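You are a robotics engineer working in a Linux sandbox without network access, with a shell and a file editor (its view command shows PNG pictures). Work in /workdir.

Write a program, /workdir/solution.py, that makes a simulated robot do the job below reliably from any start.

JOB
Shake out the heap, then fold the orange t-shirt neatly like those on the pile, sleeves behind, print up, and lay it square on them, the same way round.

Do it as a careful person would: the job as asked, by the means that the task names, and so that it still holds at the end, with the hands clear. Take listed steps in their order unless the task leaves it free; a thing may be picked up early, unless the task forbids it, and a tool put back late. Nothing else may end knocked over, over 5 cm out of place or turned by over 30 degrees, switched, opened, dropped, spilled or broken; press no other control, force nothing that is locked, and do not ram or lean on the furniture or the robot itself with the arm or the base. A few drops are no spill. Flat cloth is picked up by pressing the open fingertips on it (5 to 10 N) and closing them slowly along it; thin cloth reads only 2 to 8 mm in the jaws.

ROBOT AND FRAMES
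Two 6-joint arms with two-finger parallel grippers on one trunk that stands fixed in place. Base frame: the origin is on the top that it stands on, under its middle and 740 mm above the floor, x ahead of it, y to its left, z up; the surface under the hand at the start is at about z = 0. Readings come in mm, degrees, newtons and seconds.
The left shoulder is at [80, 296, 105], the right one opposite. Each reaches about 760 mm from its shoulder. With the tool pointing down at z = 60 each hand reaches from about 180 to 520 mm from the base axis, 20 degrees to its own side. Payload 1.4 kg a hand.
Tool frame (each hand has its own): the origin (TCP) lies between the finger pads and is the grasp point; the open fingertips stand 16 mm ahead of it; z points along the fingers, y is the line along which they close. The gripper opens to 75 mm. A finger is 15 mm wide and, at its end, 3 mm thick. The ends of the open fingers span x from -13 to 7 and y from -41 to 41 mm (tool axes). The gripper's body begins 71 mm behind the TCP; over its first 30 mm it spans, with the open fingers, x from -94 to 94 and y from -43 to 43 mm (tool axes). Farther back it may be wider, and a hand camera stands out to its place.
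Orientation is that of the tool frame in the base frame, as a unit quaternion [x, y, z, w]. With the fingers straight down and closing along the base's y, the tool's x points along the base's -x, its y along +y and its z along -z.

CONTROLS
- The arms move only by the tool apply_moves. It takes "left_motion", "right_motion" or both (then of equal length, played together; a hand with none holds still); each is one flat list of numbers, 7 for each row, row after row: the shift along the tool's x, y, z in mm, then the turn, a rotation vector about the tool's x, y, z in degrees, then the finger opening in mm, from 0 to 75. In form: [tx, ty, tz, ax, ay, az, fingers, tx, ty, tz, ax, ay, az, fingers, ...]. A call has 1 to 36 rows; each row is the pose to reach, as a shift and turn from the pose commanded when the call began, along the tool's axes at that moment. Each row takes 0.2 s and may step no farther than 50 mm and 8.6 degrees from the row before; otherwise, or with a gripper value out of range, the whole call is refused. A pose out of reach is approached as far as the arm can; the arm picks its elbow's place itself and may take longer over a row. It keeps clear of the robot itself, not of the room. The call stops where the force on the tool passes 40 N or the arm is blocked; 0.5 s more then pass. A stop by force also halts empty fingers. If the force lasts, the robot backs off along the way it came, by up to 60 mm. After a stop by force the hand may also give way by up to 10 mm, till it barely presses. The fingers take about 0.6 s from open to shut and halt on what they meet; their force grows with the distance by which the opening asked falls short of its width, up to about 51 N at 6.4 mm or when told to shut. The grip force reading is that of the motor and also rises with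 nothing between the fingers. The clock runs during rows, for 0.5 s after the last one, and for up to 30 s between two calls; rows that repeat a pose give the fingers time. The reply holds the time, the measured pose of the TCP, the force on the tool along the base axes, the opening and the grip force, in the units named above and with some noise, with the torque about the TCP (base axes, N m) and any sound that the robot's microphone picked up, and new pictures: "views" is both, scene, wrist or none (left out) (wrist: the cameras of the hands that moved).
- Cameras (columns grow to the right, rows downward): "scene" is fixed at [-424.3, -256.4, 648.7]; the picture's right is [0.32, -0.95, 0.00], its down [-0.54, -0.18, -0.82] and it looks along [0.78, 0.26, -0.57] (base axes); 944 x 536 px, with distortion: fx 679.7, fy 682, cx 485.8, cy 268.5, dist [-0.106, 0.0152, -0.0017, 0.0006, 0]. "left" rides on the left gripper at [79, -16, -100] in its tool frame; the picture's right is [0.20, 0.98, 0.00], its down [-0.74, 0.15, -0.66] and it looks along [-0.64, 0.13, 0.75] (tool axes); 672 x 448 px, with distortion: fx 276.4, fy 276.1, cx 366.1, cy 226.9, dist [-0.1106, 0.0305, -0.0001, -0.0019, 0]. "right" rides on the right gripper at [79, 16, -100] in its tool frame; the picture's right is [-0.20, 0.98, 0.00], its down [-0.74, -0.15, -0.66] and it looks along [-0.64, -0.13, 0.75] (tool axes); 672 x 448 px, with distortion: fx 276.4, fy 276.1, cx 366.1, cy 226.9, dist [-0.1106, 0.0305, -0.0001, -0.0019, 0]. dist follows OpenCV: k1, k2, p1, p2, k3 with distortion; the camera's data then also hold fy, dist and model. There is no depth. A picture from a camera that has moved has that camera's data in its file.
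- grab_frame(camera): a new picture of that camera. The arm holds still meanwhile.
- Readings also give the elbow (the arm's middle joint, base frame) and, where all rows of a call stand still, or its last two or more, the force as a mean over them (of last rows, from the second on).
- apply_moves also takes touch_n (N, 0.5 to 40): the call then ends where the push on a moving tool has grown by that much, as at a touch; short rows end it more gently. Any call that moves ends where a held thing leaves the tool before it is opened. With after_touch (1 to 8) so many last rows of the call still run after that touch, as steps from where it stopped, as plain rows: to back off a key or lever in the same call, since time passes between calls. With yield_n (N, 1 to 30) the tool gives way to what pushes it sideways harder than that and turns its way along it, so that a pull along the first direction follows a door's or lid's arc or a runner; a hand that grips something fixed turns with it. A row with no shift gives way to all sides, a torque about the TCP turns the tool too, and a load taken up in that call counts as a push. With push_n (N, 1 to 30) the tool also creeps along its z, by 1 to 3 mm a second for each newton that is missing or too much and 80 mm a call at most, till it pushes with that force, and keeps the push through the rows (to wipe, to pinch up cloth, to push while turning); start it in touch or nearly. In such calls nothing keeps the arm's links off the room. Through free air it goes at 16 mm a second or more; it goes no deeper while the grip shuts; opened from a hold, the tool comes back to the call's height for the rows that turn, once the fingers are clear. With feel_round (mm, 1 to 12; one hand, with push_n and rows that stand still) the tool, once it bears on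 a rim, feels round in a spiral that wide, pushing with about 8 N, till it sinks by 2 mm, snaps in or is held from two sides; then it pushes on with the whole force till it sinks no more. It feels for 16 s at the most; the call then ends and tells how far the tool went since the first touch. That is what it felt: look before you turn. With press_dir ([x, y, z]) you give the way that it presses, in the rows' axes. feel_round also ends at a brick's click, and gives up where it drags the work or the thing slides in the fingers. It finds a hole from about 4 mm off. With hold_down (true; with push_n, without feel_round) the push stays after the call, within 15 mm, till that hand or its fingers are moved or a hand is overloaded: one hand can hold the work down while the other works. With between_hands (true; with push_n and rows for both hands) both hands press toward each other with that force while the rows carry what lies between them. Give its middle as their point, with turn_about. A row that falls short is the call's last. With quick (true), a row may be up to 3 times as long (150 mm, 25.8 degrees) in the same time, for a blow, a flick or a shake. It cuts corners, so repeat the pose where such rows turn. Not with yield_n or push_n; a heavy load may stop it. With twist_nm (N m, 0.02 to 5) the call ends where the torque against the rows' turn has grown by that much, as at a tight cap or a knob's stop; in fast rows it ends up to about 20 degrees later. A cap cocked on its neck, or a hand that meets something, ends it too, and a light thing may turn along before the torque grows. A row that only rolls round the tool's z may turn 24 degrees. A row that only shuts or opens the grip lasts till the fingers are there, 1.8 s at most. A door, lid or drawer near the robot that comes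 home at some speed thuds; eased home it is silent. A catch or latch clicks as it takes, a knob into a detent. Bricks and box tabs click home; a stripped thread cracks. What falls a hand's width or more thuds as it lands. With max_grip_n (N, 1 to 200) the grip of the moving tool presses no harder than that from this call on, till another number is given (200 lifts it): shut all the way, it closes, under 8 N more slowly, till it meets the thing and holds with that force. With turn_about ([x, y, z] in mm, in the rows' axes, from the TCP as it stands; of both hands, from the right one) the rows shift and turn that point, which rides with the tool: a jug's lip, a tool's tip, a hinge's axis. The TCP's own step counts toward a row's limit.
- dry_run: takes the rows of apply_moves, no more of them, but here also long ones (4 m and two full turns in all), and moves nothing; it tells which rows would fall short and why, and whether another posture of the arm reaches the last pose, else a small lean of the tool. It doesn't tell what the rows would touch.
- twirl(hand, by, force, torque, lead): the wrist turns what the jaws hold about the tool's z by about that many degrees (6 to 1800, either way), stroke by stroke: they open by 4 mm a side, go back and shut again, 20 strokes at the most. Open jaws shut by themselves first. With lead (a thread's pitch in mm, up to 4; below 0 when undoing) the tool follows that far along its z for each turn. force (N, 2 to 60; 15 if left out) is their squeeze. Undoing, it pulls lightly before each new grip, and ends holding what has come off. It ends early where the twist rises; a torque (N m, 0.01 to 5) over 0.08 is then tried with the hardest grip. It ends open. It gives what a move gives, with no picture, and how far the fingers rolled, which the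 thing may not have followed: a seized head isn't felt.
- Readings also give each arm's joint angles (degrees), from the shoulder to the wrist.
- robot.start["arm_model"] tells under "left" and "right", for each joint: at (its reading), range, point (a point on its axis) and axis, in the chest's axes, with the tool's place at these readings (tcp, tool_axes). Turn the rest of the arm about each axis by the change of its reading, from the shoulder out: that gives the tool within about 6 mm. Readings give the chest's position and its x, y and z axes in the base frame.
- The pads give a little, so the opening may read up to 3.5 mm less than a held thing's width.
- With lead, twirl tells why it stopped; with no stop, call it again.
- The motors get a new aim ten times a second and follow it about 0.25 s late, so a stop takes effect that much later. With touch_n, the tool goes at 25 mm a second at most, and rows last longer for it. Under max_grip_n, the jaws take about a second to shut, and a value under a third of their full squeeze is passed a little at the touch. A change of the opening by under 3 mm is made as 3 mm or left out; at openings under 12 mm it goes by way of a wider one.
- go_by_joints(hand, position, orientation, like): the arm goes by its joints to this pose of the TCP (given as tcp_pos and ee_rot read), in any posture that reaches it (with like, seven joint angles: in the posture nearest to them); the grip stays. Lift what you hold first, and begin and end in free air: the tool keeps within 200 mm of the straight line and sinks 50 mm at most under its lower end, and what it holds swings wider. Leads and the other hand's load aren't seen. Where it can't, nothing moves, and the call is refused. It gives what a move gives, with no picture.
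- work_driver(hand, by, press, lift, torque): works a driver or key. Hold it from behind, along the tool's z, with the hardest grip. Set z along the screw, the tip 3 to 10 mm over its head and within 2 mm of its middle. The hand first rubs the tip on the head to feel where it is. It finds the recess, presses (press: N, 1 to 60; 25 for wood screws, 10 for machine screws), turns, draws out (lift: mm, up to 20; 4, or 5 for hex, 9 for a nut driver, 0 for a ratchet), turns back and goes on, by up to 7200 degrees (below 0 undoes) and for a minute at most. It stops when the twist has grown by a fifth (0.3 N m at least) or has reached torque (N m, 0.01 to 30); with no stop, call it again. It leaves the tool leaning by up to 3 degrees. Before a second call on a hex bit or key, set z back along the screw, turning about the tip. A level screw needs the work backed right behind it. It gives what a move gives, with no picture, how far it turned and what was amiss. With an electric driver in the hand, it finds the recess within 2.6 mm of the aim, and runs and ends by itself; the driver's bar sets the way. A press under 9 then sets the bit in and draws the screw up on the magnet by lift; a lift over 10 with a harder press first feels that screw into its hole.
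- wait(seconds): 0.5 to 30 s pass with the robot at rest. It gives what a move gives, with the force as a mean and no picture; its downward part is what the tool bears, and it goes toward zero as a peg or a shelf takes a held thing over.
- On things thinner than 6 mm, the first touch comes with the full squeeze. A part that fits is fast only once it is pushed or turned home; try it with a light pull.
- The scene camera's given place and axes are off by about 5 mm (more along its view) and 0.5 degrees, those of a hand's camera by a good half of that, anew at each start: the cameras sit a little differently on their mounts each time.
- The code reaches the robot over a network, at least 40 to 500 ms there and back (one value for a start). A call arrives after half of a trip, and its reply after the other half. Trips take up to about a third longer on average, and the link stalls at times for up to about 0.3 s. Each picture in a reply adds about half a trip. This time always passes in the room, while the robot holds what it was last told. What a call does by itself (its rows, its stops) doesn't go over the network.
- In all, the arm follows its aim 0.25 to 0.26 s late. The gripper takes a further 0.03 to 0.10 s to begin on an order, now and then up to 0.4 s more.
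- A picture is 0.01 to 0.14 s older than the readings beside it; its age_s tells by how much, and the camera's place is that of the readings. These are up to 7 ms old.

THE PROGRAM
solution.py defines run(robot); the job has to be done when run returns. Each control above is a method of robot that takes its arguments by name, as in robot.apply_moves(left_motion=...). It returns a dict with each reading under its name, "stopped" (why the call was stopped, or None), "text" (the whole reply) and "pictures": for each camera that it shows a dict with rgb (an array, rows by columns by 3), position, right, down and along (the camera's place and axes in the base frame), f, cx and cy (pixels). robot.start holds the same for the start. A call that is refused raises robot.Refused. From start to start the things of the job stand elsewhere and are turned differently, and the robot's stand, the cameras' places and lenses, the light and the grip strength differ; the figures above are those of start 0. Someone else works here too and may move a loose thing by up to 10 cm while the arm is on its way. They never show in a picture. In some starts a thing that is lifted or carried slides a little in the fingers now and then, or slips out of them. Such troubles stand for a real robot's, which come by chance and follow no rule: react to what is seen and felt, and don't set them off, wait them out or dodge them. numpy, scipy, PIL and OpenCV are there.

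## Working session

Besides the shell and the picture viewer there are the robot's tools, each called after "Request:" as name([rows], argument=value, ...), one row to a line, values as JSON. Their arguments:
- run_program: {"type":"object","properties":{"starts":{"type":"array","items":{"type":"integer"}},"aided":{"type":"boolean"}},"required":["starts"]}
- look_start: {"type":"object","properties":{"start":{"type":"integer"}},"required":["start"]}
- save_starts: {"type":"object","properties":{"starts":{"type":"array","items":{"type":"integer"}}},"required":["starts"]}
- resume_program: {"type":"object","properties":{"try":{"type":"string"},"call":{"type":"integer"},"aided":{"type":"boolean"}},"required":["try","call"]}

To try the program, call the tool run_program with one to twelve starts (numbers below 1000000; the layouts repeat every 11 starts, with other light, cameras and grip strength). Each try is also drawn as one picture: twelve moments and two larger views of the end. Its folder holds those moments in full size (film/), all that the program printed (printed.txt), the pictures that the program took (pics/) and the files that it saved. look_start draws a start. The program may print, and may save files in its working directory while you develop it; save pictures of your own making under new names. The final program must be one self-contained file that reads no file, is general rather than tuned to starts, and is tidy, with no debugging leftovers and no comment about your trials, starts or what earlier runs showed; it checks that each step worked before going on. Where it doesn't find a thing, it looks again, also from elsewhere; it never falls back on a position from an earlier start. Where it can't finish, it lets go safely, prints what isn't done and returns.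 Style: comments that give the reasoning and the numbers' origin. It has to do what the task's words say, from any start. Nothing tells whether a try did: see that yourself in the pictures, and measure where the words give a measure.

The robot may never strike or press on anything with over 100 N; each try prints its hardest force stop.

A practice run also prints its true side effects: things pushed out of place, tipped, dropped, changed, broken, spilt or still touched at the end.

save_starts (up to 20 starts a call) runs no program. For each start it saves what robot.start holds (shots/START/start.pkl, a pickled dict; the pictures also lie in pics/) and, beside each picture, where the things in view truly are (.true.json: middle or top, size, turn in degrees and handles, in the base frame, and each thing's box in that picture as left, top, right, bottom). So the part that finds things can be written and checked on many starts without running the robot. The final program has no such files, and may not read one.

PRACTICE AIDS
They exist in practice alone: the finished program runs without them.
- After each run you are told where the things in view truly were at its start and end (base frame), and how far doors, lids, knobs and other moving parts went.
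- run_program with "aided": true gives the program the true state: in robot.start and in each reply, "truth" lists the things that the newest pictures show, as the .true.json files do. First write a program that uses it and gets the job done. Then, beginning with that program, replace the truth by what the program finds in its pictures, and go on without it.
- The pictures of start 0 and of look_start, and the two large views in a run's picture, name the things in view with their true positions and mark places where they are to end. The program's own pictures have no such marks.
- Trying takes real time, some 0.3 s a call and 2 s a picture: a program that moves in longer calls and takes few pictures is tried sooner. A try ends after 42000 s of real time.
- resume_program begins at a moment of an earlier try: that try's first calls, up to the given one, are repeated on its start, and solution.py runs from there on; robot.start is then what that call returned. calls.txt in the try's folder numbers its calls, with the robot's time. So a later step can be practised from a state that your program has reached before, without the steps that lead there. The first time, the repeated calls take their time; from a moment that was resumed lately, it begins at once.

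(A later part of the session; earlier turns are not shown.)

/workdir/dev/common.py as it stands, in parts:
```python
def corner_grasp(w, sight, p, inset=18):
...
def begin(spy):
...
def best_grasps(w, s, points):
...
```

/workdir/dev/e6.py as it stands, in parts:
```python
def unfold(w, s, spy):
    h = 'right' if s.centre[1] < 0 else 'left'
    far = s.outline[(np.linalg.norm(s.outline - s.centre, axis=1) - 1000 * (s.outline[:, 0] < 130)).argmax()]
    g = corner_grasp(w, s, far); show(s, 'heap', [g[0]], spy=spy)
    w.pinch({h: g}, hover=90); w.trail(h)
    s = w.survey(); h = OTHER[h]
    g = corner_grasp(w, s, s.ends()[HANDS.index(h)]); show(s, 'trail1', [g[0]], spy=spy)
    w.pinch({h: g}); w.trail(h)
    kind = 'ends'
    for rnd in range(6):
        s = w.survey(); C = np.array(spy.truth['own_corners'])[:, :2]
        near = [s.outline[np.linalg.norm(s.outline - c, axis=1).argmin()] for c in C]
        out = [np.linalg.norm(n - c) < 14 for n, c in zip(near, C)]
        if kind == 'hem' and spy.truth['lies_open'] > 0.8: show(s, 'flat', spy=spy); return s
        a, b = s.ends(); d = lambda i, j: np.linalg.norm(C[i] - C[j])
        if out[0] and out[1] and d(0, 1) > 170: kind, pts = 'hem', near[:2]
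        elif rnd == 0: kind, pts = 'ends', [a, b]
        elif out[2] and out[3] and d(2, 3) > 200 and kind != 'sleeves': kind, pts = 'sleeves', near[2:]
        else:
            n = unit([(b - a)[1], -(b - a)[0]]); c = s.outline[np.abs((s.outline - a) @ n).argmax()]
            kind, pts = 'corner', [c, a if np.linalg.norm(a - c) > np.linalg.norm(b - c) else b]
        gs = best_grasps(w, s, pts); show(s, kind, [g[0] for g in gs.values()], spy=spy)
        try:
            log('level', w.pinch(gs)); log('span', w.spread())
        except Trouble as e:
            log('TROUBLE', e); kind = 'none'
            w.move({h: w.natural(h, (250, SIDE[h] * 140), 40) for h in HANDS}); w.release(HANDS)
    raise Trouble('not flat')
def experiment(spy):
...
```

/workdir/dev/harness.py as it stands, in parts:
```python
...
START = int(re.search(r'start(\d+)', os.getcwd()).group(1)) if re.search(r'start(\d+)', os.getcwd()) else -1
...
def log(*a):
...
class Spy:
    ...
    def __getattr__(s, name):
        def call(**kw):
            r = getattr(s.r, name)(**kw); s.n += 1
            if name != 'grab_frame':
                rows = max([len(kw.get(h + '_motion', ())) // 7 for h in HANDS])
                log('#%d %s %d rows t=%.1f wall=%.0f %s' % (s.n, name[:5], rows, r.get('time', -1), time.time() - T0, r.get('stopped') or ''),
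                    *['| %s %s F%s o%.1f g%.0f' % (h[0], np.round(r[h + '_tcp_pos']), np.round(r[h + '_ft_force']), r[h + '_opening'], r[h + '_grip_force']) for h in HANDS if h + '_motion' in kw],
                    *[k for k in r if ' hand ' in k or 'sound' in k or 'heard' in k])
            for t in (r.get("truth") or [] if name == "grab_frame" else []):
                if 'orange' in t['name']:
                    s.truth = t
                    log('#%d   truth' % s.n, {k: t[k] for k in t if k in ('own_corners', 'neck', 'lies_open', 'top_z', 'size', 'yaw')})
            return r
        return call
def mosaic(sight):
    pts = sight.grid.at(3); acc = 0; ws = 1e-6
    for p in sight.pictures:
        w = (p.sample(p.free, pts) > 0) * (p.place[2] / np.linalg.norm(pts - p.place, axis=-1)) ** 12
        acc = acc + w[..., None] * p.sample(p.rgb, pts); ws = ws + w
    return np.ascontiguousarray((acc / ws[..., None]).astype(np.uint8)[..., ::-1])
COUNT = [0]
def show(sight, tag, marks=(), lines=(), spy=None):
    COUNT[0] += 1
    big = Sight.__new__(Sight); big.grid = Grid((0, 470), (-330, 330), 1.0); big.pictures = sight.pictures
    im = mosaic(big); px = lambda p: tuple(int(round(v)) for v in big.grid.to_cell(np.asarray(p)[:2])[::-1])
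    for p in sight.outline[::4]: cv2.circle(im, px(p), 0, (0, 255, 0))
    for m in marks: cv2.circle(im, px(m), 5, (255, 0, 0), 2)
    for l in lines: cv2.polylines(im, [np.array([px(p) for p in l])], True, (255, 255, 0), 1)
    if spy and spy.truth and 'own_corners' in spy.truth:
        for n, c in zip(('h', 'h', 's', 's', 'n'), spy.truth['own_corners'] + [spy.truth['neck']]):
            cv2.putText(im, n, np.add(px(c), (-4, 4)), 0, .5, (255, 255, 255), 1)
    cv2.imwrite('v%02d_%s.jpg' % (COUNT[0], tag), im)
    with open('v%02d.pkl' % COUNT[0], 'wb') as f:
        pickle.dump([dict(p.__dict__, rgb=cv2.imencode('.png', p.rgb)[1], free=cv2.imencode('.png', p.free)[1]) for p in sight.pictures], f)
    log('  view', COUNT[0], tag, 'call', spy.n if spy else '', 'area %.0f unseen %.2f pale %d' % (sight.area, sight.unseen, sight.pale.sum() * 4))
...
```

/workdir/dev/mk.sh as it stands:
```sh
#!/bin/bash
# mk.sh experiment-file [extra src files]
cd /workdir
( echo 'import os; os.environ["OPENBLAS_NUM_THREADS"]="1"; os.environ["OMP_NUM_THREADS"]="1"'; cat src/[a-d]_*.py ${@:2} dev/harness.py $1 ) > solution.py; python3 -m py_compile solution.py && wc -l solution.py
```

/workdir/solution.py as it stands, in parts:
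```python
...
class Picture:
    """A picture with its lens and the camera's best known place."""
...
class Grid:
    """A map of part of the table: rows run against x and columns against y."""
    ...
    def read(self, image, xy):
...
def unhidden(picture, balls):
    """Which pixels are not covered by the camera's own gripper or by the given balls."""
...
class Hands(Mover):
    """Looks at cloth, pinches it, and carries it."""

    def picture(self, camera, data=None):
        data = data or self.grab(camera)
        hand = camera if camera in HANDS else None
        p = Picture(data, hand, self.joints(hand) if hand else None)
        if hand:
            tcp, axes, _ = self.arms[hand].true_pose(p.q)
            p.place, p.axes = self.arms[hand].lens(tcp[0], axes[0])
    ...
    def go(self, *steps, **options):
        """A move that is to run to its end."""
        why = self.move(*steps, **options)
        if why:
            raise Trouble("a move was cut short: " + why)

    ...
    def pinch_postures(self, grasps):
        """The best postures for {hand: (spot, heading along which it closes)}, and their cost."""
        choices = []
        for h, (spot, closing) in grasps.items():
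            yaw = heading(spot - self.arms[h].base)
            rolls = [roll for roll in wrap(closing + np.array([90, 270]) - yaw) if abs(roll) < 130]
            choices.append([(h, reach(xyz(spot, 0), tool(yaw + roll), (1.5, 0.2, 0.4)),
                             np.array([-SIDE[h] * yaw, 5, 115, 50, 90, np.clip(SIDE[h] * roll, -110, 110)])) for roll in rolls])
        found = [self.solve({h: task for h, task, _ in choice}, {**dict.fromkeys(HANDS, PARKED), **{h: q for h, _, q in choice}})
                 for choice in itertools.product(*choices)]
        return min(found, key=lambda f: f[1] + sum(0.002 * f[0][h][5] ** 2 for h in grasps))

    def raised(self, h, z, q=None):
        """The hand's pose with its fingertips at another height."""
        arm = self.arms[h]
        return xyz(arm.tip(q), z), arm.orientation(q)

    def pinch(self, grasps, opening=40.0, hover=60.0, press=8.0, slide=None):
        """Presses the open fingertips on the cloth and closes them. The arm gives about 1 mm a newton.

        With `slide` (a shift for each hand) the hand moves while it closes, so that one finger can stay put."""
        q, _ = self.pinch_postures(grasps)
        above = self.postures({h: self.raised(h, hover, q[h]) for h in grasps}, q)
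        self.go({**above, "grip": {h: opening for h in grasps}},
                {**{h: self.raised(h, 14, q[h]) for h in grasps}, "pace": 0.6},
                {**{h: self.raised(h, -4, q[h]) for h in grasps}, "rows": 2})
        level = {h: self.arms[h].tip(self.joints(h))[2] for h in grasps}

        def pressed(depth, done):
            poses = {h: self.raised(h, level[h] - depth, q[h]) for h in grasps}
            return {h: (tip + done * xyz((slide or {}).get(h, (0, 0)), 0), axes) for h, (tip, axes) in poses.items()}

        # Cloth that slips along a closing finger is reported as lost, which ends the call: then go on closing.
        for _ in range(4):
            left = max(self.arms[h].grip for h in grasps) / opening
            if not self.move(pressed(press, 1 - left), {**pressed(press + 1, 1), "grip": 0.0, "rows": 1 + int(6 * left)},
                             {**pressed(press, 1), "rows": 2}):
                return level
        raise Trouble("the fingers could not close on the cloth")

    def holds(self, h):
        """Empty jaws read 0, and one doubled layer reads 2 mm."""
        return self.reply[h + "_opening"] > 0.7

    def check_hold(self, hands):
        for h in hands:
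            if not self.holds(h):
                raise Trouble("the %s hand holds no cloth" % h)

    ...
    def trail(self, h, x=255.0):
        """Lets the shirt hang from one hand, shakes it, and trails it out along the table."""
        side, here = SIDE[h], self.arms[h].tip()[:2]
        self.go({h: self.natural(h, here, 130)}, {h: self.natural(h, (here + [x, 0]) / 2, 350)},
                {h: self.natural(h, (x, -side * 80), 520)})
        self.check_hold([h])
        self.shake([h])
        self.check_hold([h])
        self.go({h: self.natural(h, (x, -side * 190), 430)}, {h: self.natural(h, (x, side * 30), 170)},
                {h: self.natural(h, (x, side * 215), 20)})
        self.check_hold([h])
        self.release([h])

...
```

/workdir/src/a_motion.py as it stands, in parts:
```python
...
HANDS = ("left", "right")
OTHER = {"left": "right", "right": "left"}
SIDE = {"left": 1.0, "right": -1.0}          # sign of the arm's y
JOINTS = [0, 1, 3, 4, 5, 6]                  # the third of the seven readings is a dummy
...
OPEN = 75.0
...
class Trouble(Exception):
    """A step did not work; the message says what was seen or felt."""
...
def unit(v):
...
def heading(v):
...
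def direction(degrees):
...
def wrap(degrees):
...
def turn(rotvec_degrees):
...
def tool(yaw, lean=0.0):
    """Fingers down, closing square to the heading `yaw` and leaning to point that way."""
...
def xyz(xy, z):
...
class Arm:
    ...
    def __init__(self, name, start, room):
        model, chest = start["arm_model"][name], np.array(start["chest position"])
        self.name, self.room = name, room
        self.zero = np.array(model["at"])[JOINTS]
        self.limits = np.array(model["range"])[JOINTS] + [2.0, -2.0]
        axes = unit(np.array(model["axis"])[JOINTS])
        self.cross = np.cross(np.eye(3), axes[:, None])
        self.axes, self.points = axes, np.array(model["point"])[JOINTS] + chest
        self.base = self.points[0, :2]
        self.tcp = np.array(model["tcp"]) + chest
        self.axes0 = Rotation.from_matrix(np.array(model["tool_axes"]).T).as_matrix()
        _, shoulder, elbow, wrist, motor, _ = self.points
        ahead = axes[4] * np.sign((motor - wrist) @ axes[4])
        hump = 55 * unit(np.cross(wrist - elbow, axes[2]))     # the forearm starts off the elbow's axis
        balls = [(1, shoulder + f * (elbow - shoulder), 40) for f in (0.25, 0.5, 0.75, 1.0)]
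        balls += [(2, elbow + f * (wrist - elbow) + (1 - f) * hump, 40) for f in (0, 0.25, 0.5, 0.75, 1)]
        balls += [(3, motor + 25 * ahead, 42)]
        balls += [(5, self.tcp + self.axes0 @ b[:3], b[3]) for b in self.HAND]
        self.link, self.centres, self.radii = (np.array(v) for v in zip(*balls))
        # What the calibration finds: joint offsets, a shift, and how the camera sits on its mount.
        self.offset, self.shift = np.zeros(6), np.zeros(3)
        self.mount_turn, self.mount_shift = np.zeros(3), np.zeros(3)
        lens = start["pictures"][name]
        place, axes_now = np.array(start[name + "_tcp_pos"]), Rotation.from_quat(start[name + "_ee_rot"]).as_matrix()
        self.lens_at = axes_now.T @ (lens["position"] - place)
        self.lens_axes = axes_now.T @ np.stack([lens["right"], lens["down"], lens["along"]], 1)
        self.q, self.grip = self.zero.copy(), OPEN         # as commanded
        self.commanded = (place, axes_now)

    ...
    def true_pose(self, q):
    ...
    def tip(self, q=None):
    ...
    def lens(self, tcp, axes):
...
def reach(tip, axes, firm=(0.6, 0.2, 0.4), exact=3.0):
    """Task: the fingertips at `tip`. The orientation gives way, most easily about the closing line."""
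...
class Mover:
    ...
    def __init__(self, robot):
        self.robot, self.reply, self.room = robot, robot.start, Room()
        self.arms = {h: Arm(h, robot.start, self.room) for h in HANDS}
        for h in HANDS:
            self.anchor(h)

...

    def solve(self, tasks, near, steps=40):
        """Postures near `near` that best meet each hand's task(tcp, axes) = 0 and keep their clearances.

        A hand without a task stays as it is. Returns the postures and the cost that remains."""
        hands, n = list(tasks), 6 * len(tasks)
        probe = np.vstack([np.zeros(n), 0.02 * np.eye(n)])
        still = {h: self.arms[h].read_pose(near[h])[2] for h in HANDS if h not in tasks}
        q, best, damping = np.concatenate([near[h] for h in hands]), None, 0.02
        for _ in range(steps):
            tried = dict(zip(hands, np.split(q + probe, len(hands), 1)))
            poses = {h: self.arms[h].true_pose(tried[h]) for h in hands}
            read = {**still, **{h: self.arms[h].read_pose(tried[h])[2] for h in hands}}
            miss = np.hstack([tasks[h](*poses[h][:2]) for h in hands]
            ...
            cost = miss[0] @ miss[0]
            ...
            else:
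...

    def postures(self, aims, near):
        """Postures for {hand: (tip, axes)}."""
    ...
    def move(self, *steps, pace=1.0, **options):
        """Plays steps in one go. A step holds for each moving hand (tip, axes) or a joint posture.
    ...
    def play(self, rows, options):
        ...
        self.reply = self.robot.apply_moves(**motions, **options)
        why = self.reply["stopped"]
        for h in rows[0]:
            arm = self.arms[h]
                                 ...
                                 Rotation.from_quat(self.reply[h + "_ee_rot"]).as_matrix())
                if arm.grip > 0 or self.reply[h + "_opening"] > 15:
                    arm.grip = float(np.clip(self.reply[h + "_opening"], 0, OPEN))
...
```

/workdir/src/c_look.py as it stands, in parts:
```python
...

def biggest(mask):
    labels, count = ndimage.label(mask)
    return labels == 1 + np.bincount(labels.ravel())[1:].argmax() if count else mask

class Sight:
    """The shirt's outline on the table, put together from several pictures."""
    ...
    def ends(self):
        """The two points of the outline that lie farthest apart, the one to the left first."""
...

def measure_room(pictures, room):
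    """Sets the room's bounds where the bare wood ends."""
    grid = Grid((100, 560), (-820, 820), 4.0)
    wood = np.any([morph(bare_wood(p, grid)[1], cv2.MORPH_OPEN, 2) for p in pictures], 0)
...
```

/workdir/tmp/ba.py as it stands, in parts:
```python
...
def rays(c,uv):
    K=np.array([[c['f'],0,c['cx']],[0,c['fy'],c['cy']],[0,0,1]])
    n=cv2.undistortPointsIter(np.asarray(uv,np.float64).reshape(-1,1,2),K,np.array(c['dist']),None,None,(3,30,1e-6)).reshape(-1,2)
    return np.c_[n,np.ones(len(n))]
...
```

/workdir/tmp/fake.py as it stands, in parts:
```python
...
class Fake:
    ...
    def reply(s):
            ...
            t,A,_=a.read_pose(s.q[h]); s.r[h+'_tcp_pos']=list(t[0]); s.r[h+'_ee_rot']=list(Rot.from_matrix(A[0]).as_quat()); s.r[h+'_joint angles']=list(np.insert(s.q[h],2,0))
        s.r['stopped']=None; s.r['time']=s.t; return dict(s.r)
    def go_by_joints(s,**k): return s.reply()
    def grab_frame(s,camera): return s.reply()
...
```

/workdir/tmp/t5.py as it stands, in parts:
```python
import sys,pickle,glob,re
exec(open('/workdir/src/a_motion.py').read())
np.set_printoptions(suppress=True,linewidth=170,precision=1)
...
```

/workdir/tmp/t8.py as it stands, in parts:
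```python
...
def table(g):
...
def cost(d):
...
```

View /workdir/tmp/a.png

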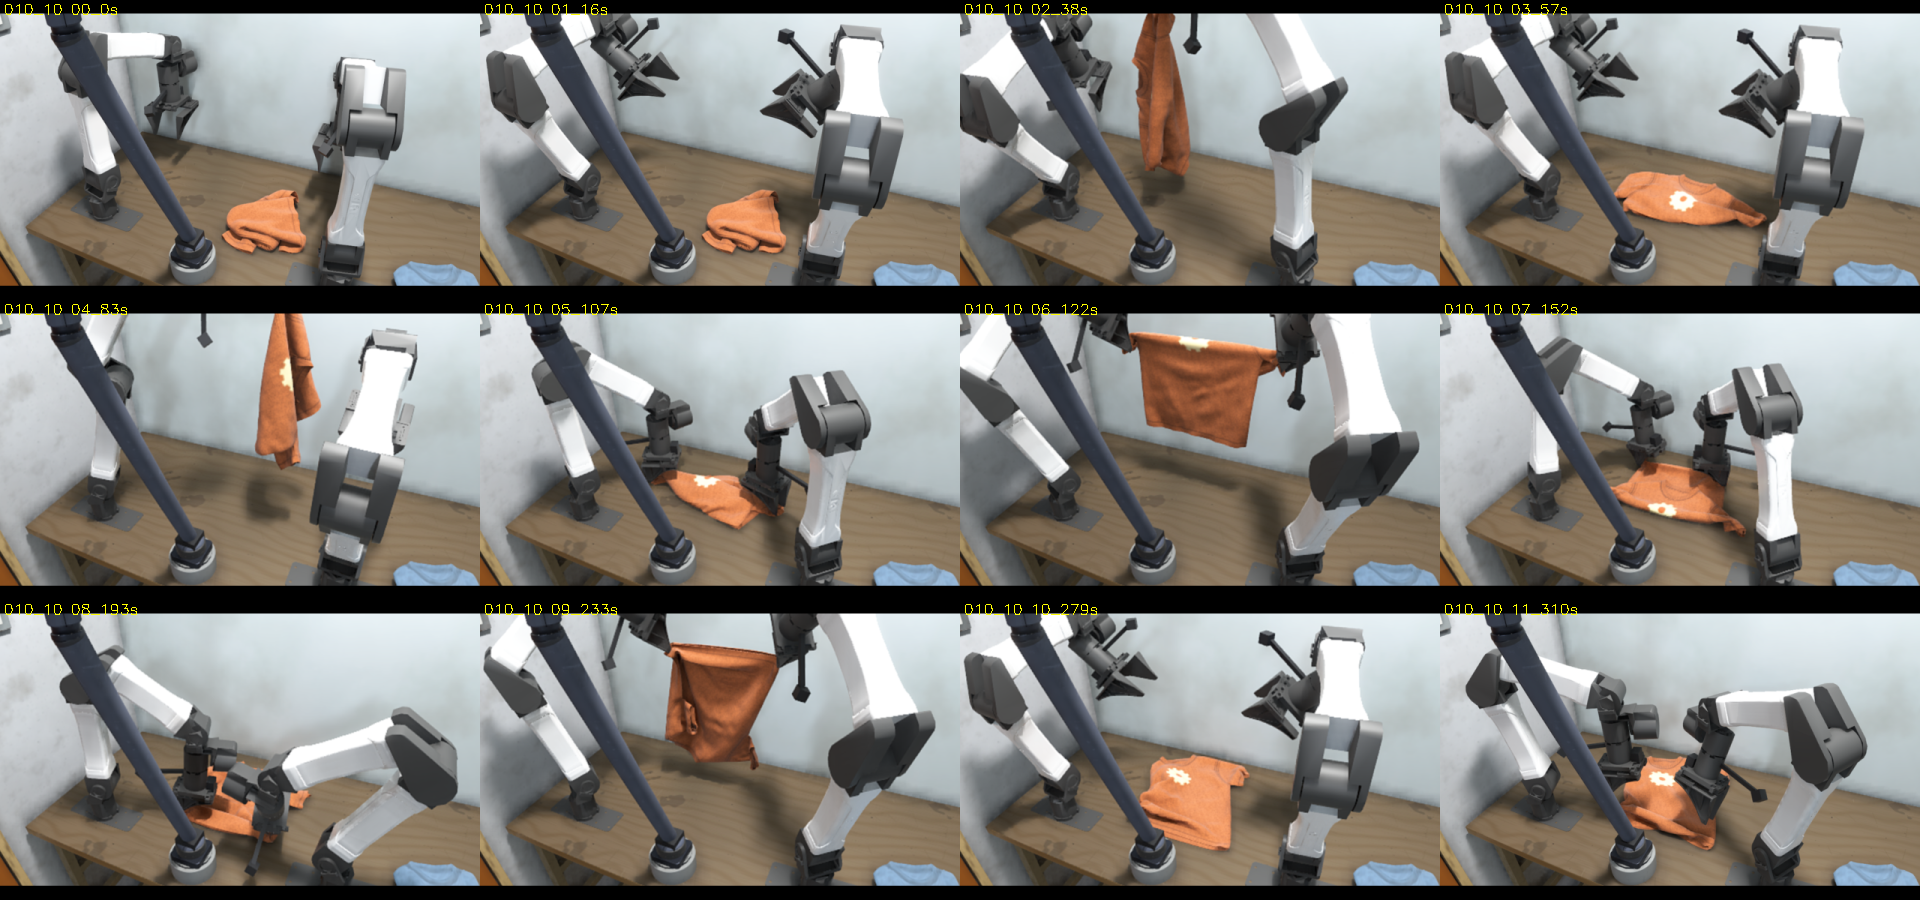

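```bash
cd /workdir; python3 - <<'EOF'
s=open('src/a_motion.py').read()
old=s[s.index('        why = self.reply["stopped"]\n'):]
new='''        why = self.reply["stopped"] or ("out of reach" if "out of reach" in self.reply["text"] else None)
        for h in rows[0]:
            arm = self.arms[h]
            arm.q, arm.grip = rows[-1][h]
            arm.commanded = (poses[h][0][-1], poses[h][1][-1])
            if why:
                # The command was cut off near where the hand stands; the next anchor makes that exact.
                self.take_reading(h)
                self.adrift.add(h)
                if arm.grip > 0 or self.reply[h + "_opening"] > 15:
                    arm.grip = float(np.clip(self.reply[h + "_opening"], 0, OPEN))
        return why
'''
s=s.replace(old,new)
old=s[s.index('        for h in HANDS:\n            self.anchor(h)'):s.index('    def solve(')]
new='''        self.adrift = set(HANDS)
        self.anchor()

    def joints(self, h):
        return np.array(self.reply[h + "_joint angles"])[JOINTS]

    def take_reading(self, h):
        self.arms[h].q = self.joints(h)
        self.arms[h].commanded = (np.array(self.reply[h + "_tcp_pos"]), Rotation.from_quat(self.reply[h + "_ee_rot"]).as_matrix())

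    def anchor(self):
        """Rows count from the commanded pose, which can't be read: where it is in doubt, command the present one."""
        for h in sorted(self.adrift):
            self.take_reading(h)
            try:
                self.reply = self.robot.go_by_joints(hand=h, position=list(self.reply[h + "_tcp_pos"]),
                                                     orientation=list(self.reply[h + "_ee_rot"]),
                                                     like=list(self.reply[h + "_joint angles"]))
                self.adrift.remove(h)
            except self.robot.Refused:
                pass            # the measured pose is then the best guess, good to some millimetres

'''
s=s.replace(old,new)
open('src/a_motion.py','w').write(s)
s=open('dev/harness.py').read()
s=s.replace("""    for h in HANDS:
        w.anchor(h); w.arms[h].grip""","""    w.adrift = set(HANDS); w.anchor()
    for h in HANDS:
        w.arms[h].grip""")
s=s.replace("big.grid = Grid((0, 470), (-330, 330), 1.0)","big.grid = grid or Grid((0, 470), (-330, 330), 1.0)").replace("def show(sight, tag, marks=(), lines=(), spy=None):","def show(sight, tag, marks=(), lines=(), spy=None, grid=None, z=3):").replace("im = mosaic(big)","im = mosaic(big, z)").replace("def mosaic(sight):\n    pts = sight.grid.at(3)","def mosaic(sight, z=3):\n    pts = sight.grid.at(z)")
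open('dev/harness.py','w').write(s)
s=open('tmp/fake.py').read()
s=s.replace("s.r['stopped']=None;","s.r['stopped']=None; s.r['text']='';")
open('tmp/fake.py','w').write(s)
EOF
cat > src/d_hands.py <<'EOF'


# ---------------------------------------------------------------- handling cloth

# Joint postures; the arms mirror each other, so one list does for both.
SURVEY = np.array([7.0, -20, 97, 83, 46, 102])      # camera 440 mm over the table's middle, looking down
PARKED = np.array([-2.0, -30, 100, 82, 90, 0])      # out of the other arm's way


class Hands(Mover):
    """Looks at cloth, pinches it, and carries it."""

    middle = 0.0            # y of the middle of the work place

    def picture(self, camera, data=None):
        data = data or self.grab(camera)
        hand = camera if camera in HANDS else None
        p = Picture(data, hand, self.joints(hand) if hand else None)
        if hand:
            tcp, axes, _ = self.arms[hand].true_pose(p.q)
            p.place, p.axes = self.arms[hand].lens(tcp[0], axes[0])
        balls = [self.arms[h].balls(self.joints(h))[:9 if h == hand else None] for h in HANDS]
        p.free = unhidden(p, np.vstack(balls + [self.room.fixed[:4]]))
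        return p

    def grab(self, camera):
        reply = self.robot.grab_frame(camera=camera)
        self.reply = {**self.reply, **reply}
        return reply["pictures"][camera]

    def go(self, *steps, **options):
        """A move that is to run to its end. Where the robot won't follow, the rest is planned more cautiously."""
        why = self.move(*steps, **options)
        for self.room.caution in (8.0, 20.0):
            if why == "out of reach":
                self.anchor()
                why = self.move({key: value for step in steps for key, value in step.items()})
        self.room.caution = 0.0
        if why:
            raise Trouble("a move was cut short: " + why)

    def natural(self, h, xy, z, yaw=None):
        """An easy pose at this place: leaning away from the arm's base the more the higher it is.

        With `yaw` the hand rolls, as far as it can, to close square to that heading."""
        outward = heading(np.asarray(xy) - self.arms[h].base)
        roll = 0.0 if yaw is None else np.clip(outward - yaw, -108, 108)
        return xyz(xy, z), tool(outward, np.interp(z, [80, 380, 540], [0, 50, 85])) @ turn([0, 0, roll])

    def yaw(self, h):
        """The hand's heading, square to its closing line, counted on from the arm's own without a wrap."""
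        arm = self.arms[h]
        outward = heading(arm.tip()[:2] - arm.base)
        return outward + wrap(heading(arm.orientation()[:, 1]) - 90 - outward)

    def survey(self, z=3.0):
        self.go({h: SURVEY for h in HANDS} | {"grip": OPEN}, {"hold": HANDS, "rows": 2})
        pictures = [self.picture(h) for h in HANDS]
        self.anchor()
        return Sight(pictures, self.room, z)

    def pinch_postures(self, grasps):
        """The best postures for {hand: (spot, heading along which it closes)}, and their cost."""
        choices = []
        for h, (spot, closing) in grasps.items():
            yaw = heading(spot - self.arms[h].base)
            rolls = [roll for roll in wrap(closing + np.array([90, 270]) - yaw) if abs(roll) < 130]
            choices.append([(h, reach(xyz(spot, 0), tool(yaw + roll), (1.5, 0.2, 0.4)),
                             np.array([-SIDE[h] * yaw, 5, 115, 50, 90, np.clip(SIDE[h] * roll, -110, 110)])) for roll in rolls])
        found = [self.solve({h: task for h, task, _ in choice}, {**dict.fromkeys(HANDS, PARKED), **{h: q for h, _, q in choice}})
                 for choice in itertools.product(*choices)]
        return min(found, key=lambda f: f[1] + sum(0.002 * f[0][h][5] ** 2 for h in grasps))

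    def raised(self, h, z, q=None):
        """The hand's pose with its fingertips at another height."""
        arm = self.arms[h]
        return xyz(arm.tip(q), z), arm.orientation(q)

    def shut(self, hands, poses, opening):
        """Closes the jaws in a second, while the hands follow poses(share closed, extra depth)."""
        # Rows that only shut the grip wait for the fingers, so the push is varied a little from row to row.
        # Cloth that slips along a closing finger is reported as lost, which ends the call: then go on closing.
        for _ in range(4):
            done = 1 - max(self.arms[h].grip for h in hands) / opening
            shares = [share for share in (0.17, 0.34, 0.51, 0.68, 1.0) if share > done + 0.05 or share == 1]
            rows = [{**poses(share, 2.5 * (k % 2)), "grip": opening * (1 - share)} for k, share in enumerate(shares, 1)]
            if not self.move(poses(done, 0), *rows, {**poses(1, 0), "rows": 2}):
                return
        raise Trouble("the fingers could not close on the cloth")

    def pinch(self, grasps, opening=40.0, hover=60.0, press=7.0):
        """Presses the open fingertips on the cloth and closes them. The arm gives about 1 mm a newton."""
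        q, _ = self.pinch_postures(grasps)
        above = self.postures({h: self.raised(h, hover, q[h]) for h in grasps}, q)
        self.go({**above, "grip": {h: opening for h in grasps}},
                {**{h: self.raised(h, 14, q[h]) for h in grasps}, "pace": 0.6},
                {**{h: self.raised(h, -4, q[h]) for h in grasps}, "rows": 2})
        level = {h: self.arms[h].tip(self.joints(h))[2] for h in grasps}
        self.shut(grasps, lambda share, more: {h: self.raised(h, level[h] - press - more, q[h]) for h in grasps}, opening)

    def scoop(self, h, edge, inward, tilt, bite, opening):
        """Takes a folded edge: the lower finger slides under it and the upper one comes down on it."""
        axes = turn(tilt * np.cross(xyz(inward, 0), [0, 0, 1])) @ tool(heading(inward) - 90)
        across = axes[:, 1]             # from the lower finger to the upper one

        def pose(depth, z, gap):
            return xyz(edge + depth * inward, z) + (gap / 2 + 2) * across, axes

        outward = heading(edge - self.arms[h].base)
        near = {OTHER[h]: PARKED, h: np.array([-SIDE[h] * outward, 5, 115, 50, 90, SIDE[h] * wrap(heading(inward) - 90 - outward)])}
        self.go({**self.postures({h: pose(-14, 70, opening)}, near), "grip": {h: opening}},
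                {h: pose(-14, 12, opening), "pace": 0.6}, {h: pose(-14, -3, opening), "rows": 2})
        level = self.arms[h].tip(self.joints(h))[2] - pose(0, 0, opening)[0][2]
        self.go({h: pose(bite, level - 4, opening), "rows": 4})
        self.shut([h], lambda share, more: {h: pose(bite, level - 3 - more, opening * (1 - share))}, opening)

    def holds(self, h):
        """Empty jaws read 0, and one doubled layer reads 2 mm."""
        return self.reply[h + "_opening"] > 0.7

    def check_hold(self, hands):
        for h in hands:
            if not self.holds(h):
                raise Trouble("the %s hand holds no cloth" % h)

    def release(self, hands, opening=30.0, away=(0, 0), height=70.0):
        tips = {h: self.arms[h].tip() for h in hands}
        self.go({**{h: self.raised(h, tips[h][2] + 7) for h in hands}, "grip": opening, "rows": 3},
                {**{h: (xyz(tips[h][:2] + away, tips[h][2] + height), self.arms[h].orientation()) for h in hands}, "pace": 0.7})

    def shake(self, hands, times=2, drop=100.0):
        top = {h: self.arms[h].q for h in hands}
        low = self.postures({h: self.raised(h, self.arms[h].tip()[2] - drop) for h in hands},
                            {h: self.arms[h].q for h in HANDS})
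        self.go(*[{h: low[h] for h in hands}, top] * times, {**top, "rows": 2}, quick=True)

    def trail(self, h, x=255.0):
        """Lets the shirt hang from one hand, shakes it, and trails it out along the table."""
        side, here = SIDE[h], self.arms[h].tip()[:2]
        self.go({h: self.natural(h, here, 130)}, {h: self.natural(h, (here + [x, 0]) / 2, 350)},
                {h: self.natural(h, (x, -side * 60), 510)})
        self.check_hold([h])
        self.shake([h])
        self.check_hold([h])
        self.go({h: self.natural(h, (x, -side * 190), 430)}, {h: self.natural(h, (x, side * 30), 170)},
                {h: self.natural(h, (x, side * 215), 20)})
        self.check_hold([h])
        self.release([h])


class Line:
    """The stretch of cloth between the two hands; they turn with it, so that it isn't twisted."""

    def __init__(self, hands):
        self.hands = hands
        left, right = (hands.arms[h].tip()[:2] for h in HANDS)
        self.centre, self.heading, self.span = (left + right) / 2, heading(left - right), np.linalg.norm(left - right)
        self.skew = {h: hands.yaw(h) - self.heading for h in HANDS}

    def at(self, centre, z, along=90.0, span=None):
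        half = (span or self.span) / 2 * direction(along)
        return {h: self.hands.natural(h, np.asarray(centre) + SIDE[h] * half, z, along + self.skew[h]) for h in HANDS}

    def hang(self, x, z, longest):
        """Lifts the line, turns it parallel to the wall, and draws it taut."""
        hands, goal = self.hands, np.array([x, self.hands.middle])
        self.span = min(self.span, longest) - 20
        hands.go({h: hands.raised(h, 45) for h in HANDS},
                 self.at(0.7 * self.centre + 0.3 * goal, 0.55 * z, 0.7 * self.heading + 27), self.at(goal, z))
        hands.check_hold(HANDS)
        hands.move(self.at(goal, z, span=longest), touch_n=4.0)
        self.span = np.linalg.norm(np.subtract(*[hands.arms[h].tip(hands.joints(h)) for h in HANDS])) - 4
        hands.go(self.at(goal, z))
        hands.check_hold(HANDS)

    def lay(self, path, pace=0.7):
        """Takes the line through these points (x, z) and lets go."""
        self.hands.go(*[{**self.at((x, self.hands.middle), z), "pace": pace if k else 1.0} for k, (x, z) in enumerate(path)])
        self.hands.check_hold(HANDS)
        self.hands.release(HANDS)
EOF
cat >> src/c_look.py <<'EOF'
EOF
python3 - <<'EOF'
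s=open('/workdir/src/c_look.py').read()
s=s.replace('''

def measure_room(''','''
    def border(self, inside, way):
        """Where the cloth ends, going from a point on it in this direction."""
        ray = inside + np.arange(0, 400.0)[:, None] * way
        return ray[np.argmax(self.grid.read(self.depth, ray) < 0)]

    def yoke(self, toward):
        """The middle between the collar's tips, the way that the collar points, and the misfit in mm."""
        top = self.outline[(self.outline @ toward).argmax()]
        best = np.array([*top, heading(toward)])
        for reach_mm, reach_deg in ((72, 24), (8, 4)):
            poses = best + np.array(list(itertools.product(*[np.linspace(-r, r, n) for r, n in (
                (reach_mm, 25), (reach_mm, 25), (reach_deg, 9))])))
            along = direction(poses[:, 2]).T[:, None]
            points = poses[:, None, :2] + YOKE[:, :1] * along + YOKE[:, 1:] * along[..., ::-1] * [-1, 1]
            misfit = np.minimum(np.abs(self.grid.read(self.depth, points)), 12).mean(1)
            best = poses[misfit.argmin()]
        return best[:2], direction(best[2]), misfit.min()


def measure_room(''')
s=s.replace('''

def biggest(mask):''','''
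# The shirt's top edge from shoulder to shoulder, measured on it lying flat: mm along and across.
YOKE = np.array([[np.interp(abs(b), [0, 30, 50, 58, 115], [-15, -11, 0, -8, -38]), b] for b in range(-105, 106, 7)])


def biggest(mask):''')
open('/workdir/src/c_look.py','w').write(s)
EOF
cat > dev/e8.py <<'EOF'
def left_of(u): return np.array([-u[1], u[0]])
def hanging(w, spy, tag):
    cv2.imwrite('h%02d_%s.jpg' % (COUNT[0], tag), w.grab('scene')['rgb'][..., ::-1])
    with open('h%02d_%s.pkl' % (COUNT[0], tag), 'wb') as f:
        p = w.reply['pictures']['scene']; pickle.dump((dict(p, rgb=cv2.imencode('.png', p['rgb'])[1]), {h: w.joints(h) for h in HANDS}, spy.truth), f)
def drop(w):
    w.move({h: w.natural(h, (250, SIDE[h] * 140), 40) for h in HANDS}); w.release(HANDS)
def unfold(w, s, spy):
    h = 'right' if s.centre[1] < 0 else 'left'
    far = s.outline[(np.linalg.norm(s.outline - s.centre, axis=1) - 1000 * (s.outline[:, 0] < 130)).argmax()]
    g = corner_grasp(w, s, far); show(s, 'heap', [g[0]], spy=spy)
    w.pinch({h: g}, hover=90); w.trail(h)
    s = w.survey(); h = OTHER[h]
    C = np.array(spy.truth['own_corners'])[:, :2]
    if max(np.linalg.norm(C - e, axis=1).min() for e in s.ends()) > 45:
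        g = corner_grasp(w, s, s.ends()[HANDS.index(h)]); show(s, 'trail1', [g[0]], spy=spy)
        w.pinch({h: g}); w.trail(h); s = w.survey()
    kind = 'ends'
    for rnd in range(5):
        C = np.array(spy.truth['own_corners'])[:, :2]
        near = [s.outline[np.linalg.norm(s.outline - c, axis=1).argmin()] for c in C]
        out = [np.linalg.norm(n - c) < 16 for n, c in zip(near, C)]
        a, b = s.ends(); d = lambda i, j: np.linalg.norm(C[i] - C[j])
        if out[0] and out[1] and d(0, 1) > 200: kind, pts = 'hem', near[:2]
        elif rnd == 0: kind, pts = 'ends', [a, b]
        elif out[2] and out[3] and d(2, 3) > 200 and kind != 'sleeves': kind, pts = 'sleeves', near[2:]
        else:
            n = unit([(b - a)[1], -(b - a)[0]]); c = s.outline[np.abs((s.outline - a) @ n).argmax()]
            kind, pts = 'corner', [c, a if np.linalg.norm(a - c) > np.linalg.norm(b - c) else b]
        gs = best_grasps(w, s, pts)
        if kind == 'hem':
            L, R = sorted(pts, key=lambda p: -p[1]); e = unit(L - R); n = left_of(e) * np.sign((s.centre - L) @ left_of(e))
            alt = {h: (s.border(p - SIDE[h] * 20 * e + 40 * n, -n) + 19 * n, heading(n)) for h, p in zip(HANDS, (L, R))}
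            c = w.pinch_postures(alt)[1]; log('  hem cost', c)
            if c < 250: gs = alt
        show(s, kind, [g[0] for g in gs.values()], spy=spy)
        try:
            w.pinch(gs, opening=36 if kind == 'hem' else 40); line = Line(w)
            line.hang(280, 400 if kind == 'hem' else 350, 290 if kind == 'hem' else 450); log('span', line.span)
            if kind == 'hem':
                w.shake(HANDS, 1); hanging(w, spy, 'hem'); C = np.array(spy.truth['own_corners'])
                way = -1 if C[0, 1] < C[1, 1] else 1          # +1: toward the robot
                way = 1 if C[0, 1] > C[1, 1] else -1
                line.lay([(260 + way * dx, z) for dx, z in ((155, 365), (95, 305), (-55, 155), (-5, 105), (-125, 10))])
                return w.survey(), way
            hanging(w, spy, kind)
            line.lay([(410, 300), (330, 240), (np.interp(line.span, [260, 440], [135, 190]), 90), (np.interp(line.span, [260, 440], [125, 180]), 14)])
        except Trouble as e:
            log('TROUBLE', e); kind = 'none'; drop(w)
        s = w.survey()
    raise Trouble('not flat')
F = 87.
def first_fold(w, s, way, spy, zlay):
    top, u, misfit = s.yoke(np.array([way, 0.])); v = left_of(u)
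    shoulder = s.border(top - 70 * u - F * v, u) - 22 * u
    ux = np.array([way, 0.]); vx = left_of(ux)
    a = s.outline @ ux; low = s.outline[a < a.min() + 70]
    corner = low[(low @ (-ux - vx)).argmax()]; other = low[(low @ (-ux + vx)).argmax()]; e = unit(other - corner); n = -left_of(e)
    side = low[(low @ e).argmin()] @ e
    hem = s.border(corner + (side - corner @ e + 140 - F) * e + 45 * n, -n) + 18 * n
    log('yoke', top, u, misfit, 'hem width', np.linalg.norm(other - corner))
    gs = {'left': (shoulder, heading(v)), 'right': (hem, heading(e))}
    show(s, 'faceup', [shoulder, hem, top, corner, other], [top + YOKE @ [u, v]], spy=spy); log('cost', w.pinch_postures(gs)[1])
    w.pinch(gs, opening=36); line = Line(w); line.hang(270, 340, 360); log('span', line.span)
    w.shake(HANDS, 1, 60); hanging(w, spy, 'fold1')
    if zlay: line.lay([(330, 305), (190, 175), (190, 165), (365, 10)])
    else: line.lay([(190, 305), (140, 245), (370, 10)])
def strip_frame(s):
    y = np.linspace(-110, 110, 12) + s.centre[1]
    edge = np.array([s.border(np.array([s.centre[0], b]), np.array([1., 0])) for b in y])
    slope, x0 = np.polyfit(edge[:, 1], edge[:, 0], 1); u = unit([slope, 1.]); return np.array([x0, 0.]), u, left_of(u)
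def second_fold(w, s, spy):
    o, u, v = strip_frame(s); mid = o + 2 * F * v
    inner = o + (2 * F - 14) * v
    gs = {'left': (s.border(inner, u) + 14 * v - 28 * u, heading(v)), 'right': (s.border(inner, -u) + 14 * v + 18 * u, heading(v))}
    show(s, 'fold1', [g[0] for g in gs.values()], [[o - 200 * u, o + 200 * u], [mid - 200 * u, mid + 200 * u]], spy=spy); log('cost', w.pinch_postures(gs)[1])
    w.pinch(gs, opening=36); line = Line(w); c, al = line.centre, line.heading; line.span += 4
    w.go({**line.at(c - 30 * v, 45, al), 'pace': .6}, {**line.at(c - 125 * v, 128, al), 'pace': .7}, {'hold': HANDS, 'rows': 2}); w.check_hold(HANDS); hanging(w, spy, 'fold2')
    w.go({**line.at(c - 12 * v, 12, al), 'pace': .6}); w.release(HANDS)
def carry(w, spy, faces, hang, tilt):
    """faces: heading toward which the print hangs"""
    h = 'right'; pile = [t for t in spy.start['truth'] if 'blue' in t['name']][0]
    c = direction(pile['yaw'] + 90); end = np.array(pile['centre'][:2]) - 85 * c; top = 41.
    yaw0 = w.yaw(h); yaw1 = yaw0 + wrap(heading(c) - faces); here = w.arms[h].tip()[:2]; base = w.arms[h].base
    start = end + hang * c; a0, a1 = heading(here - base), heading(start - base); z = top + hang + 45
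    hanging(w, spy, 'packet'); w.go({'left': SURVEY}); cv2.imwrite('h_left.jpg', w.grab('left')['rgb'][..., ::-1])
    w.go(*[{h: w.natural(h, base + 270 * direction(a0 + f * (a1 - a0)), z, yaw0 + f * (yaw1 - yaw0)), 'pace': .6} for f in (.25, .5, .75)],
         {h: w.natural(h, start + 8 * c, z - 25, yaw1), 'pace': .6}, {'hold': h, 'rows': 3})
    hanging(w, spy, 'over'); w.check_hold([h])
    ax = np.cross(xyz(c, 0), [0, 0, 1.])
    w.go(*[{h: (xyz(end + f * hang * c, top + 12 + f * (hang - 12)), turn((1 - f) * tilt * ax) @ tool(yaw1)), 'pace': .5} for f in (1, .6, .3, 0)])
    hanging(w, spy, 'placed')
    w.go({h: (w.arms[h].tip() + [0, 0, 8], w.arms[h].orientation()), 'grip': 24., 'rows': 3},
         {h: (w.arms[h].tip() + xyz(-35 * c, 25), w.arms[h].orientation()), 'pace': .4}, {h: (w.arms[h].tip() + xyz(-35 * c, 130), w.arms[h].orientation())})
    q = SURVEY.copy(); q[0] = heading(np.array(pile['centre'][:2]) - base) - 40; q[5] = 60; q[4] = 60
    w.go({h: q, 'grip': OPEN}, {'hold': h, 'rows': 2}); p = w.picture(h); x, y = pile['centre'][:2]; g = Grid((x - 200, x + 200), (y - 280, y + 280), 1.0)
    v = left_of(c); box = np.array([x, y]) + np.array([[-1, -1], [-1, 1], [1, 1], [1, -1]]) * [99.5, 90] @ [c, v]
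    s = Sight.__new__(Sight); s.pictures = [p]; s.outline = np.zeros((0, 2)); s.area = 0; s.unseen = 0; s.pale = np.zeros(1)
    show(s, 'pile', [], [box], spy=spy, grid=g, z=50); hanging(w, spy, 'end')
def experiment(spy):
    var = VARIANTS[START]; log('variant', var)
    w, s = begin(spy); s, way = unfold(w, s, spy)
    first_fold(w, s, way, spy, 'z' in var); s = w.survey()
    if 'z' not in var: second_fold(w, s, spy); s = w.survey()
    o, u, v = strip_frame(s); a = (s.outline - o) @ u; line_at = o + (a.max() - 205) * u + F * v
    near, far = s.border(line_at, v), s.border(line_at, -v); log('strip length', np.ptp(a), 'width', np.linalg.norm(near - far))
    show(s, 'strip', [near, far], spy=spy); h = 'right'
    if '1' in var:
        w.pinch({h: ((near + far) / 2, heading(u))}, opening=70); yaw = w.yaw(h); p = (near + far) / 2
        w.go({h: w.natural(h, p, 100, yaw), 'pace': .5}, {h: w.natural(h, p - [20, 0], 250, yaw), 'pace': .6}, {'hold': h, 'rows': 2})
        return carry(w, spy, heading(u), 170, 40)
    gs = {'left': (far + 12 * v, heading(v)), 'right': (near - 12 * v, heading(v))}; log('cost', w.pinch_postures(gs)[1])
    w.pinch(gs, opening=40); line = Line(w); c, al = line.centre, line.heading
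    w.go({**line.at(c, 60, al), 'pace': .5}, {**line.at(c + 50 * u - [15, 0], 220, al), 'pace': .7}, {'hold': HANDS, 'rows': 2}); hanging(w, spy, 'half')
    w.go({**line.at(c + 45 * u - [15, 0], 205, al)}, {**line.at(c - 150 * u - [15, 0], 16, al), 'pace': .6}); w.release(HANDS)
    s = w.survey(10); edge = s.border(s.centre, -u); show(s, 'packet', [edge], spy=spy)
    if 's' in var: w.scoop(h, edge, u, 50, 22, 55)
    else: w.scoop(h, edge, u, 12, 24, 44)
    yaw = w.yaw(h)
    w.go({h: (xyz(edge + 70 * u, 70), w.arms[h].orientation()), 'pace': .5}, {h: w.natural(h, edge + 150 * u, 200, yaw), 'pace': .6}, {h: w.natural(h, edge + 130 * u - [20, 0], 250, yaw), 'pace': .6}, {'hold': h, 'rows': 2})
    carry(w, spy, heading(u), 180, 45)
VARIANTS = {-1: 's', 0: 's', 2: 'zs', 3: 'p', 4: '1', 5: 's', 6: 'z1', 7: 's', 8: 'zp', 9: '1', 10: 's', 11: 'p', 13: 'zs', 15: '1', 14: 's'}
EOF
sed -i '/way = -1 if C\[0, 1\]/d' dev/e8.py
dev/mk.sh dev/e8.py dev/common.py
cat > tmp/t4.py <<'EOF'
import os,time; os.chdir('/workdir/tmp'); ns={}
exec(open('/workdir/solution.py').read(),ns); globals().update(ns); from fake import Fake
import json,glob
open('log.txt','w'); f=Fake(ns); spy=Spy(f); w=Hands(spy); w.room.far=445; w.room.left=460; w.room.right=-740; f.room=w.room; t=time.time()
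A=lambda *v: np.array(v,float)
def sv(): w.go({h: SURVEY for h in HANDS} | {"grip": OPEN}, {"hold": HANDS, "rows": 2})
def st(): return [(w.arms[h].tip().round(),(w.arms[h].orientation()[:,2]*100).round(),round(w.yaw(h))) for h in HANDS]
def P(gs,**k): print('cost %.0f'%w.pinch_postures(gs)[1],end=' '); w.pinch(gs,**k); print(st())
def path(line,pts):
    for x,z in pts: w.go(line.at((x,0),z)); print('   ',x,z,st())
    w.release(HANDS); sv()
sv()
print('hem')
for way in (1,-1):
    P({'left':(A(335,120),0.),'right':(A(335,-120),0.)}); line=Line(w); line.hang(280,400,240); w.shake(HANDS,1)
    path(line,[(260 + way * dx, z) for dx, z in ((155, 365), (95, 305), (-55, 155), (-5, 105), (-125, 10))])
print('sleeves')
P({'left':(A(255,200),20.),'right':(A(255,-170),-20.)}); line=Line(w); line.hang(280,350,410); path(line,[(410, 300), (330, 240),(180,90),(170,14)])
print('fold1')
for way in (1,-1):
    P({'left':(A(260+way*100,-way*87),90.),'right':(A(260-way*120,-way*87),90.)}); line=Line(w); line.hang(270,340,325); print(st()); path(line,[(190, 305), (140, 245), (370, 10)])
print('fold2'); P({'left':(A(205,160),0.),'right':(A(205,-160),0.)}); line=Line(w); path(line,[(235,45),(330,128),(215,12)])
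print('half'); P({'left':(A(368,0),0.),'right':(A(217,0),0.)}); line=Line(w); c,al=line.centre,line.heading
for d,z in ((0,60),(50,220),(-150,16)): w.go(line.at(c+[-15,d],z,al)); print(st())
w.release(HANDS); sv()
for tilt in (50,12):
    w.scoop('right',A(280,-160),A(0,1),tilt,22,55); print(st()); w.release(['right']); sv()
print(time.time()-t)
EOF
python3 tmp/t4.py | sed 's/np.float64//g; s/array//g'
```

```text
998 solution.py
  crowd left row 0 of 16 9 idx 9 [299. 236. 109.]
  crowd right row 0 of 16 10 idx 9 [ 298. -237.  113.]
hem
cost 2 [(([335., 120., -11.]), ([   0.,   -9., -100.]), -90), (([ 335., -120.,  -11.]), ([   0.,    9., -100.]), 90)]
    415 365 [(([415., 118., 365.]), ([ 66., -34., -68.]), -80), (([ 415., -118.,  365.]), ([ 66.,  34., -68.]), 80)]
    355 305 [(([355., 118., 305.]), ([ 52., -32., -79.]), -84), (([ 355., -118.,  305.]), ([ 52.,  32., -79.]), 84)]
    205 155 [(([205., 118., 155.]), ([ 13., -18., -97.]), -89), (([ 205., -118.,  155.]), ([ 13.,  18., -97.]), 89)]
    255 105 [(([255., 118., 105.]), ([  5., -15., -99.]), -90), (([ 255., -118.,  105.]), ([  5.,  15., -99.]), 90)]
    135 10 [(([135., 118.,  10.]), ([ -2., -21., -98.]), -92), (([ 135., -118.,   10.]), ([ -2.,  21., -98.]), 92)]
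cost 2 [(([335., 120., -11.]), ([   0.,   -9., -100.]), -90), (([ 335., -120.,  -11.]), ([   0.,    9., -100.]), 90)]
    105 365 [(([105., 118., 365.]), ([ -2., -97., -26.]), -94), (([ 105., -118.,  365.]), ([ 17.,  76., -62.]), 85)]
    165 305 [(([165., 118., 305.]), ([ 13., -93., -35.]), -88), (([ 165., -118.,  305.]), ([ 30.,  53., -79.]), 85)]
    315 155 [(([315., 118., 155.]), ([ 18., -13., -98.]), -89), (([ 315., -118.,  155.]), ([ 18.,  13., -98.]), 89)]
    265 105 [(([265., 118., 105.]), ([  5., -14., -99.]), -90), (([ 265., -118.,  105.]), ([  5.,  14., -99.]), 90)]
    385 10 [(([385., 118.,  10.]), ([ 22.,  -9., -97.]), -95), (([ 385., -118.,   10.]), ([ 22.,   9., -97.]), 95)]
sleeves
cost 0 [(([255., 200., -11.]), ([   0.,   -0., -100.]), -70), (([ 255., -170.,  -11.]), ([   0.,    0., -100.]), 70)]
    410 300 [(([410., 203., 300.]), ([ 58., -16., -80.]), -64), (([ 410., -203.,  300.]), ([ 58.,  16., -80.]), 64)]
    330 240 [(([330., 203., 240.]), ([ 42., -15., -89.]), -67), (([ 330., -203.,  240.]), ([ 42.,  15., -89.]), 67)]
    180 90 [(([180., 203.,  90.]), ([   2.,   -2., -100.]), -70), (([ 180., -203.,   90.]), ([   2.,    2., -100.]), 70)]
    170 14 [(([170., 203.,  14.]), ([ -7.,  14., -99.]), -71), (([ 170., -203.,   14.]), ([ -7., -14., -99.]), 71)]
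fold1
cost 20 [(([360., -87., -11.]), ([ 24.,   1., -97.]), -176), (([140., -87., -11.]), ([ 27.,  -0., -96.]), -2)]
[(([270., 160., 340.]), ([ 57., -36., -74.]), -77), (([ 270., -160.,  340.]), ([ 57.,  38., -73.]), 79)]
    190 305 [(([190., 161., 305.]), ([ 33., -77., -55.]), -82), (([ 190., -160.,  305.]), ([ 41.,  48., -77.]), 82)]
    140 245 [(([140., 161., 245.]), ([ 17., -81., -57.]), -85), (([ 140., -160.,  245.]), ([ 23.,  45., -86.]), 85)]
    370 10 [(([370., 160.,  10.]), ([ 17.,   3., -98.]), -91), (([ 370., -160.,   10.]), ([ 16.,  -5., -98.]), 93)]
cost 53 [(([160.,  87., -11.]), ([ 29.,   0., -96.]), 0), (([380.,  87., -11.]), ([ 53.,   1., -85.]), 0)]
[(([270., 160., 340.]), ([ 57., -34., -75.]), -81), (([ 270., -160.,  340.]), ([ 57.,  37., -73.]), -80)]
    190 305 [(([190., 161., 305.]), ([ 31., -76., -57.]), -85), (([ 190., -160.,  305.]), ([ 47.,  43., -77.]), -66)]
    140 245 [(([140., 161., 245.]), ([ 15., -80., -58.]), -88), (([ 140., -160.,  245.]), ([ 35.,  41., -84.]), -49)]
    370 10 [(([370., 160.,  10.]), ([ 15.,  11., -98.]), -96), (([ 370., -160.,   10.]), ([ 20., -25., -95.]), -85)]
fold2
cost 0 [(([205., 160., -11.]), ([   0.,   -0., -100.]), -90), (([ 205., -160.,  -11.]), ([   0.,    0., -100.]), 90)]
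    235 45 [(([235., 160.,  45.]), ([   0.,   -0., -100.]), -90), (([ 235., -160.,   45.]), ([   0.,    0., -100.]), 90)]
    330 128 [(([330., 160., 128.]), ([ 12.,  -6., -99.]), -90), (([ 330., -160.,  128.]), ([ 12.,   6., -99.]), 90)]
    215 12 [(([215., 160.,  12.]), ([   0.,   -0., -100.]), -90), (([ 215., -160.,   12.]), ([   0.,    0., -100.]), 90)]
half
cost 126   crowd left row 19 of 31 18 idx 9 [349.  37.  99.]
  crowd left row 20 of 31 9 idx 9 [352.  33.  95.]
[(([368.,   0., -11.]), ([  8., -17., -98.]), -97), (([217.,  -0., -11.]), ([  5.,  49., -87.]), 89)]
[(([353.,   0.,  60.]), ([ -0., -12., -99.]), -98), (([202.,  -0.,  60.]), ([  8.,  41., -91.]), 89)]
[(([353.,  50., 220.]), ([ 18., -26., -95.]), -92), (([202.,  50., 220.]), ([ 26.,  48., -84.]), 86)]
[(([ 353., -150.,   16.]), ([ -4., -37., -93.]), -97), (([ 202., -150.,   16.]), ([   4.,   -3., -100.]), 91)]
[(([242., 306., 228.]), ([ 47.,   2., -88.]), 2), (([ 280., -137.,   -5.]), ([  3.,  74., -68.]), 1)]
[(([242., 306., 228.]), ([ 47.,   2., -88.]), 2), (([ 280., -136.,   -6.]), ([  0.,  21., -98.]), 0)]
6.410724401473999
```

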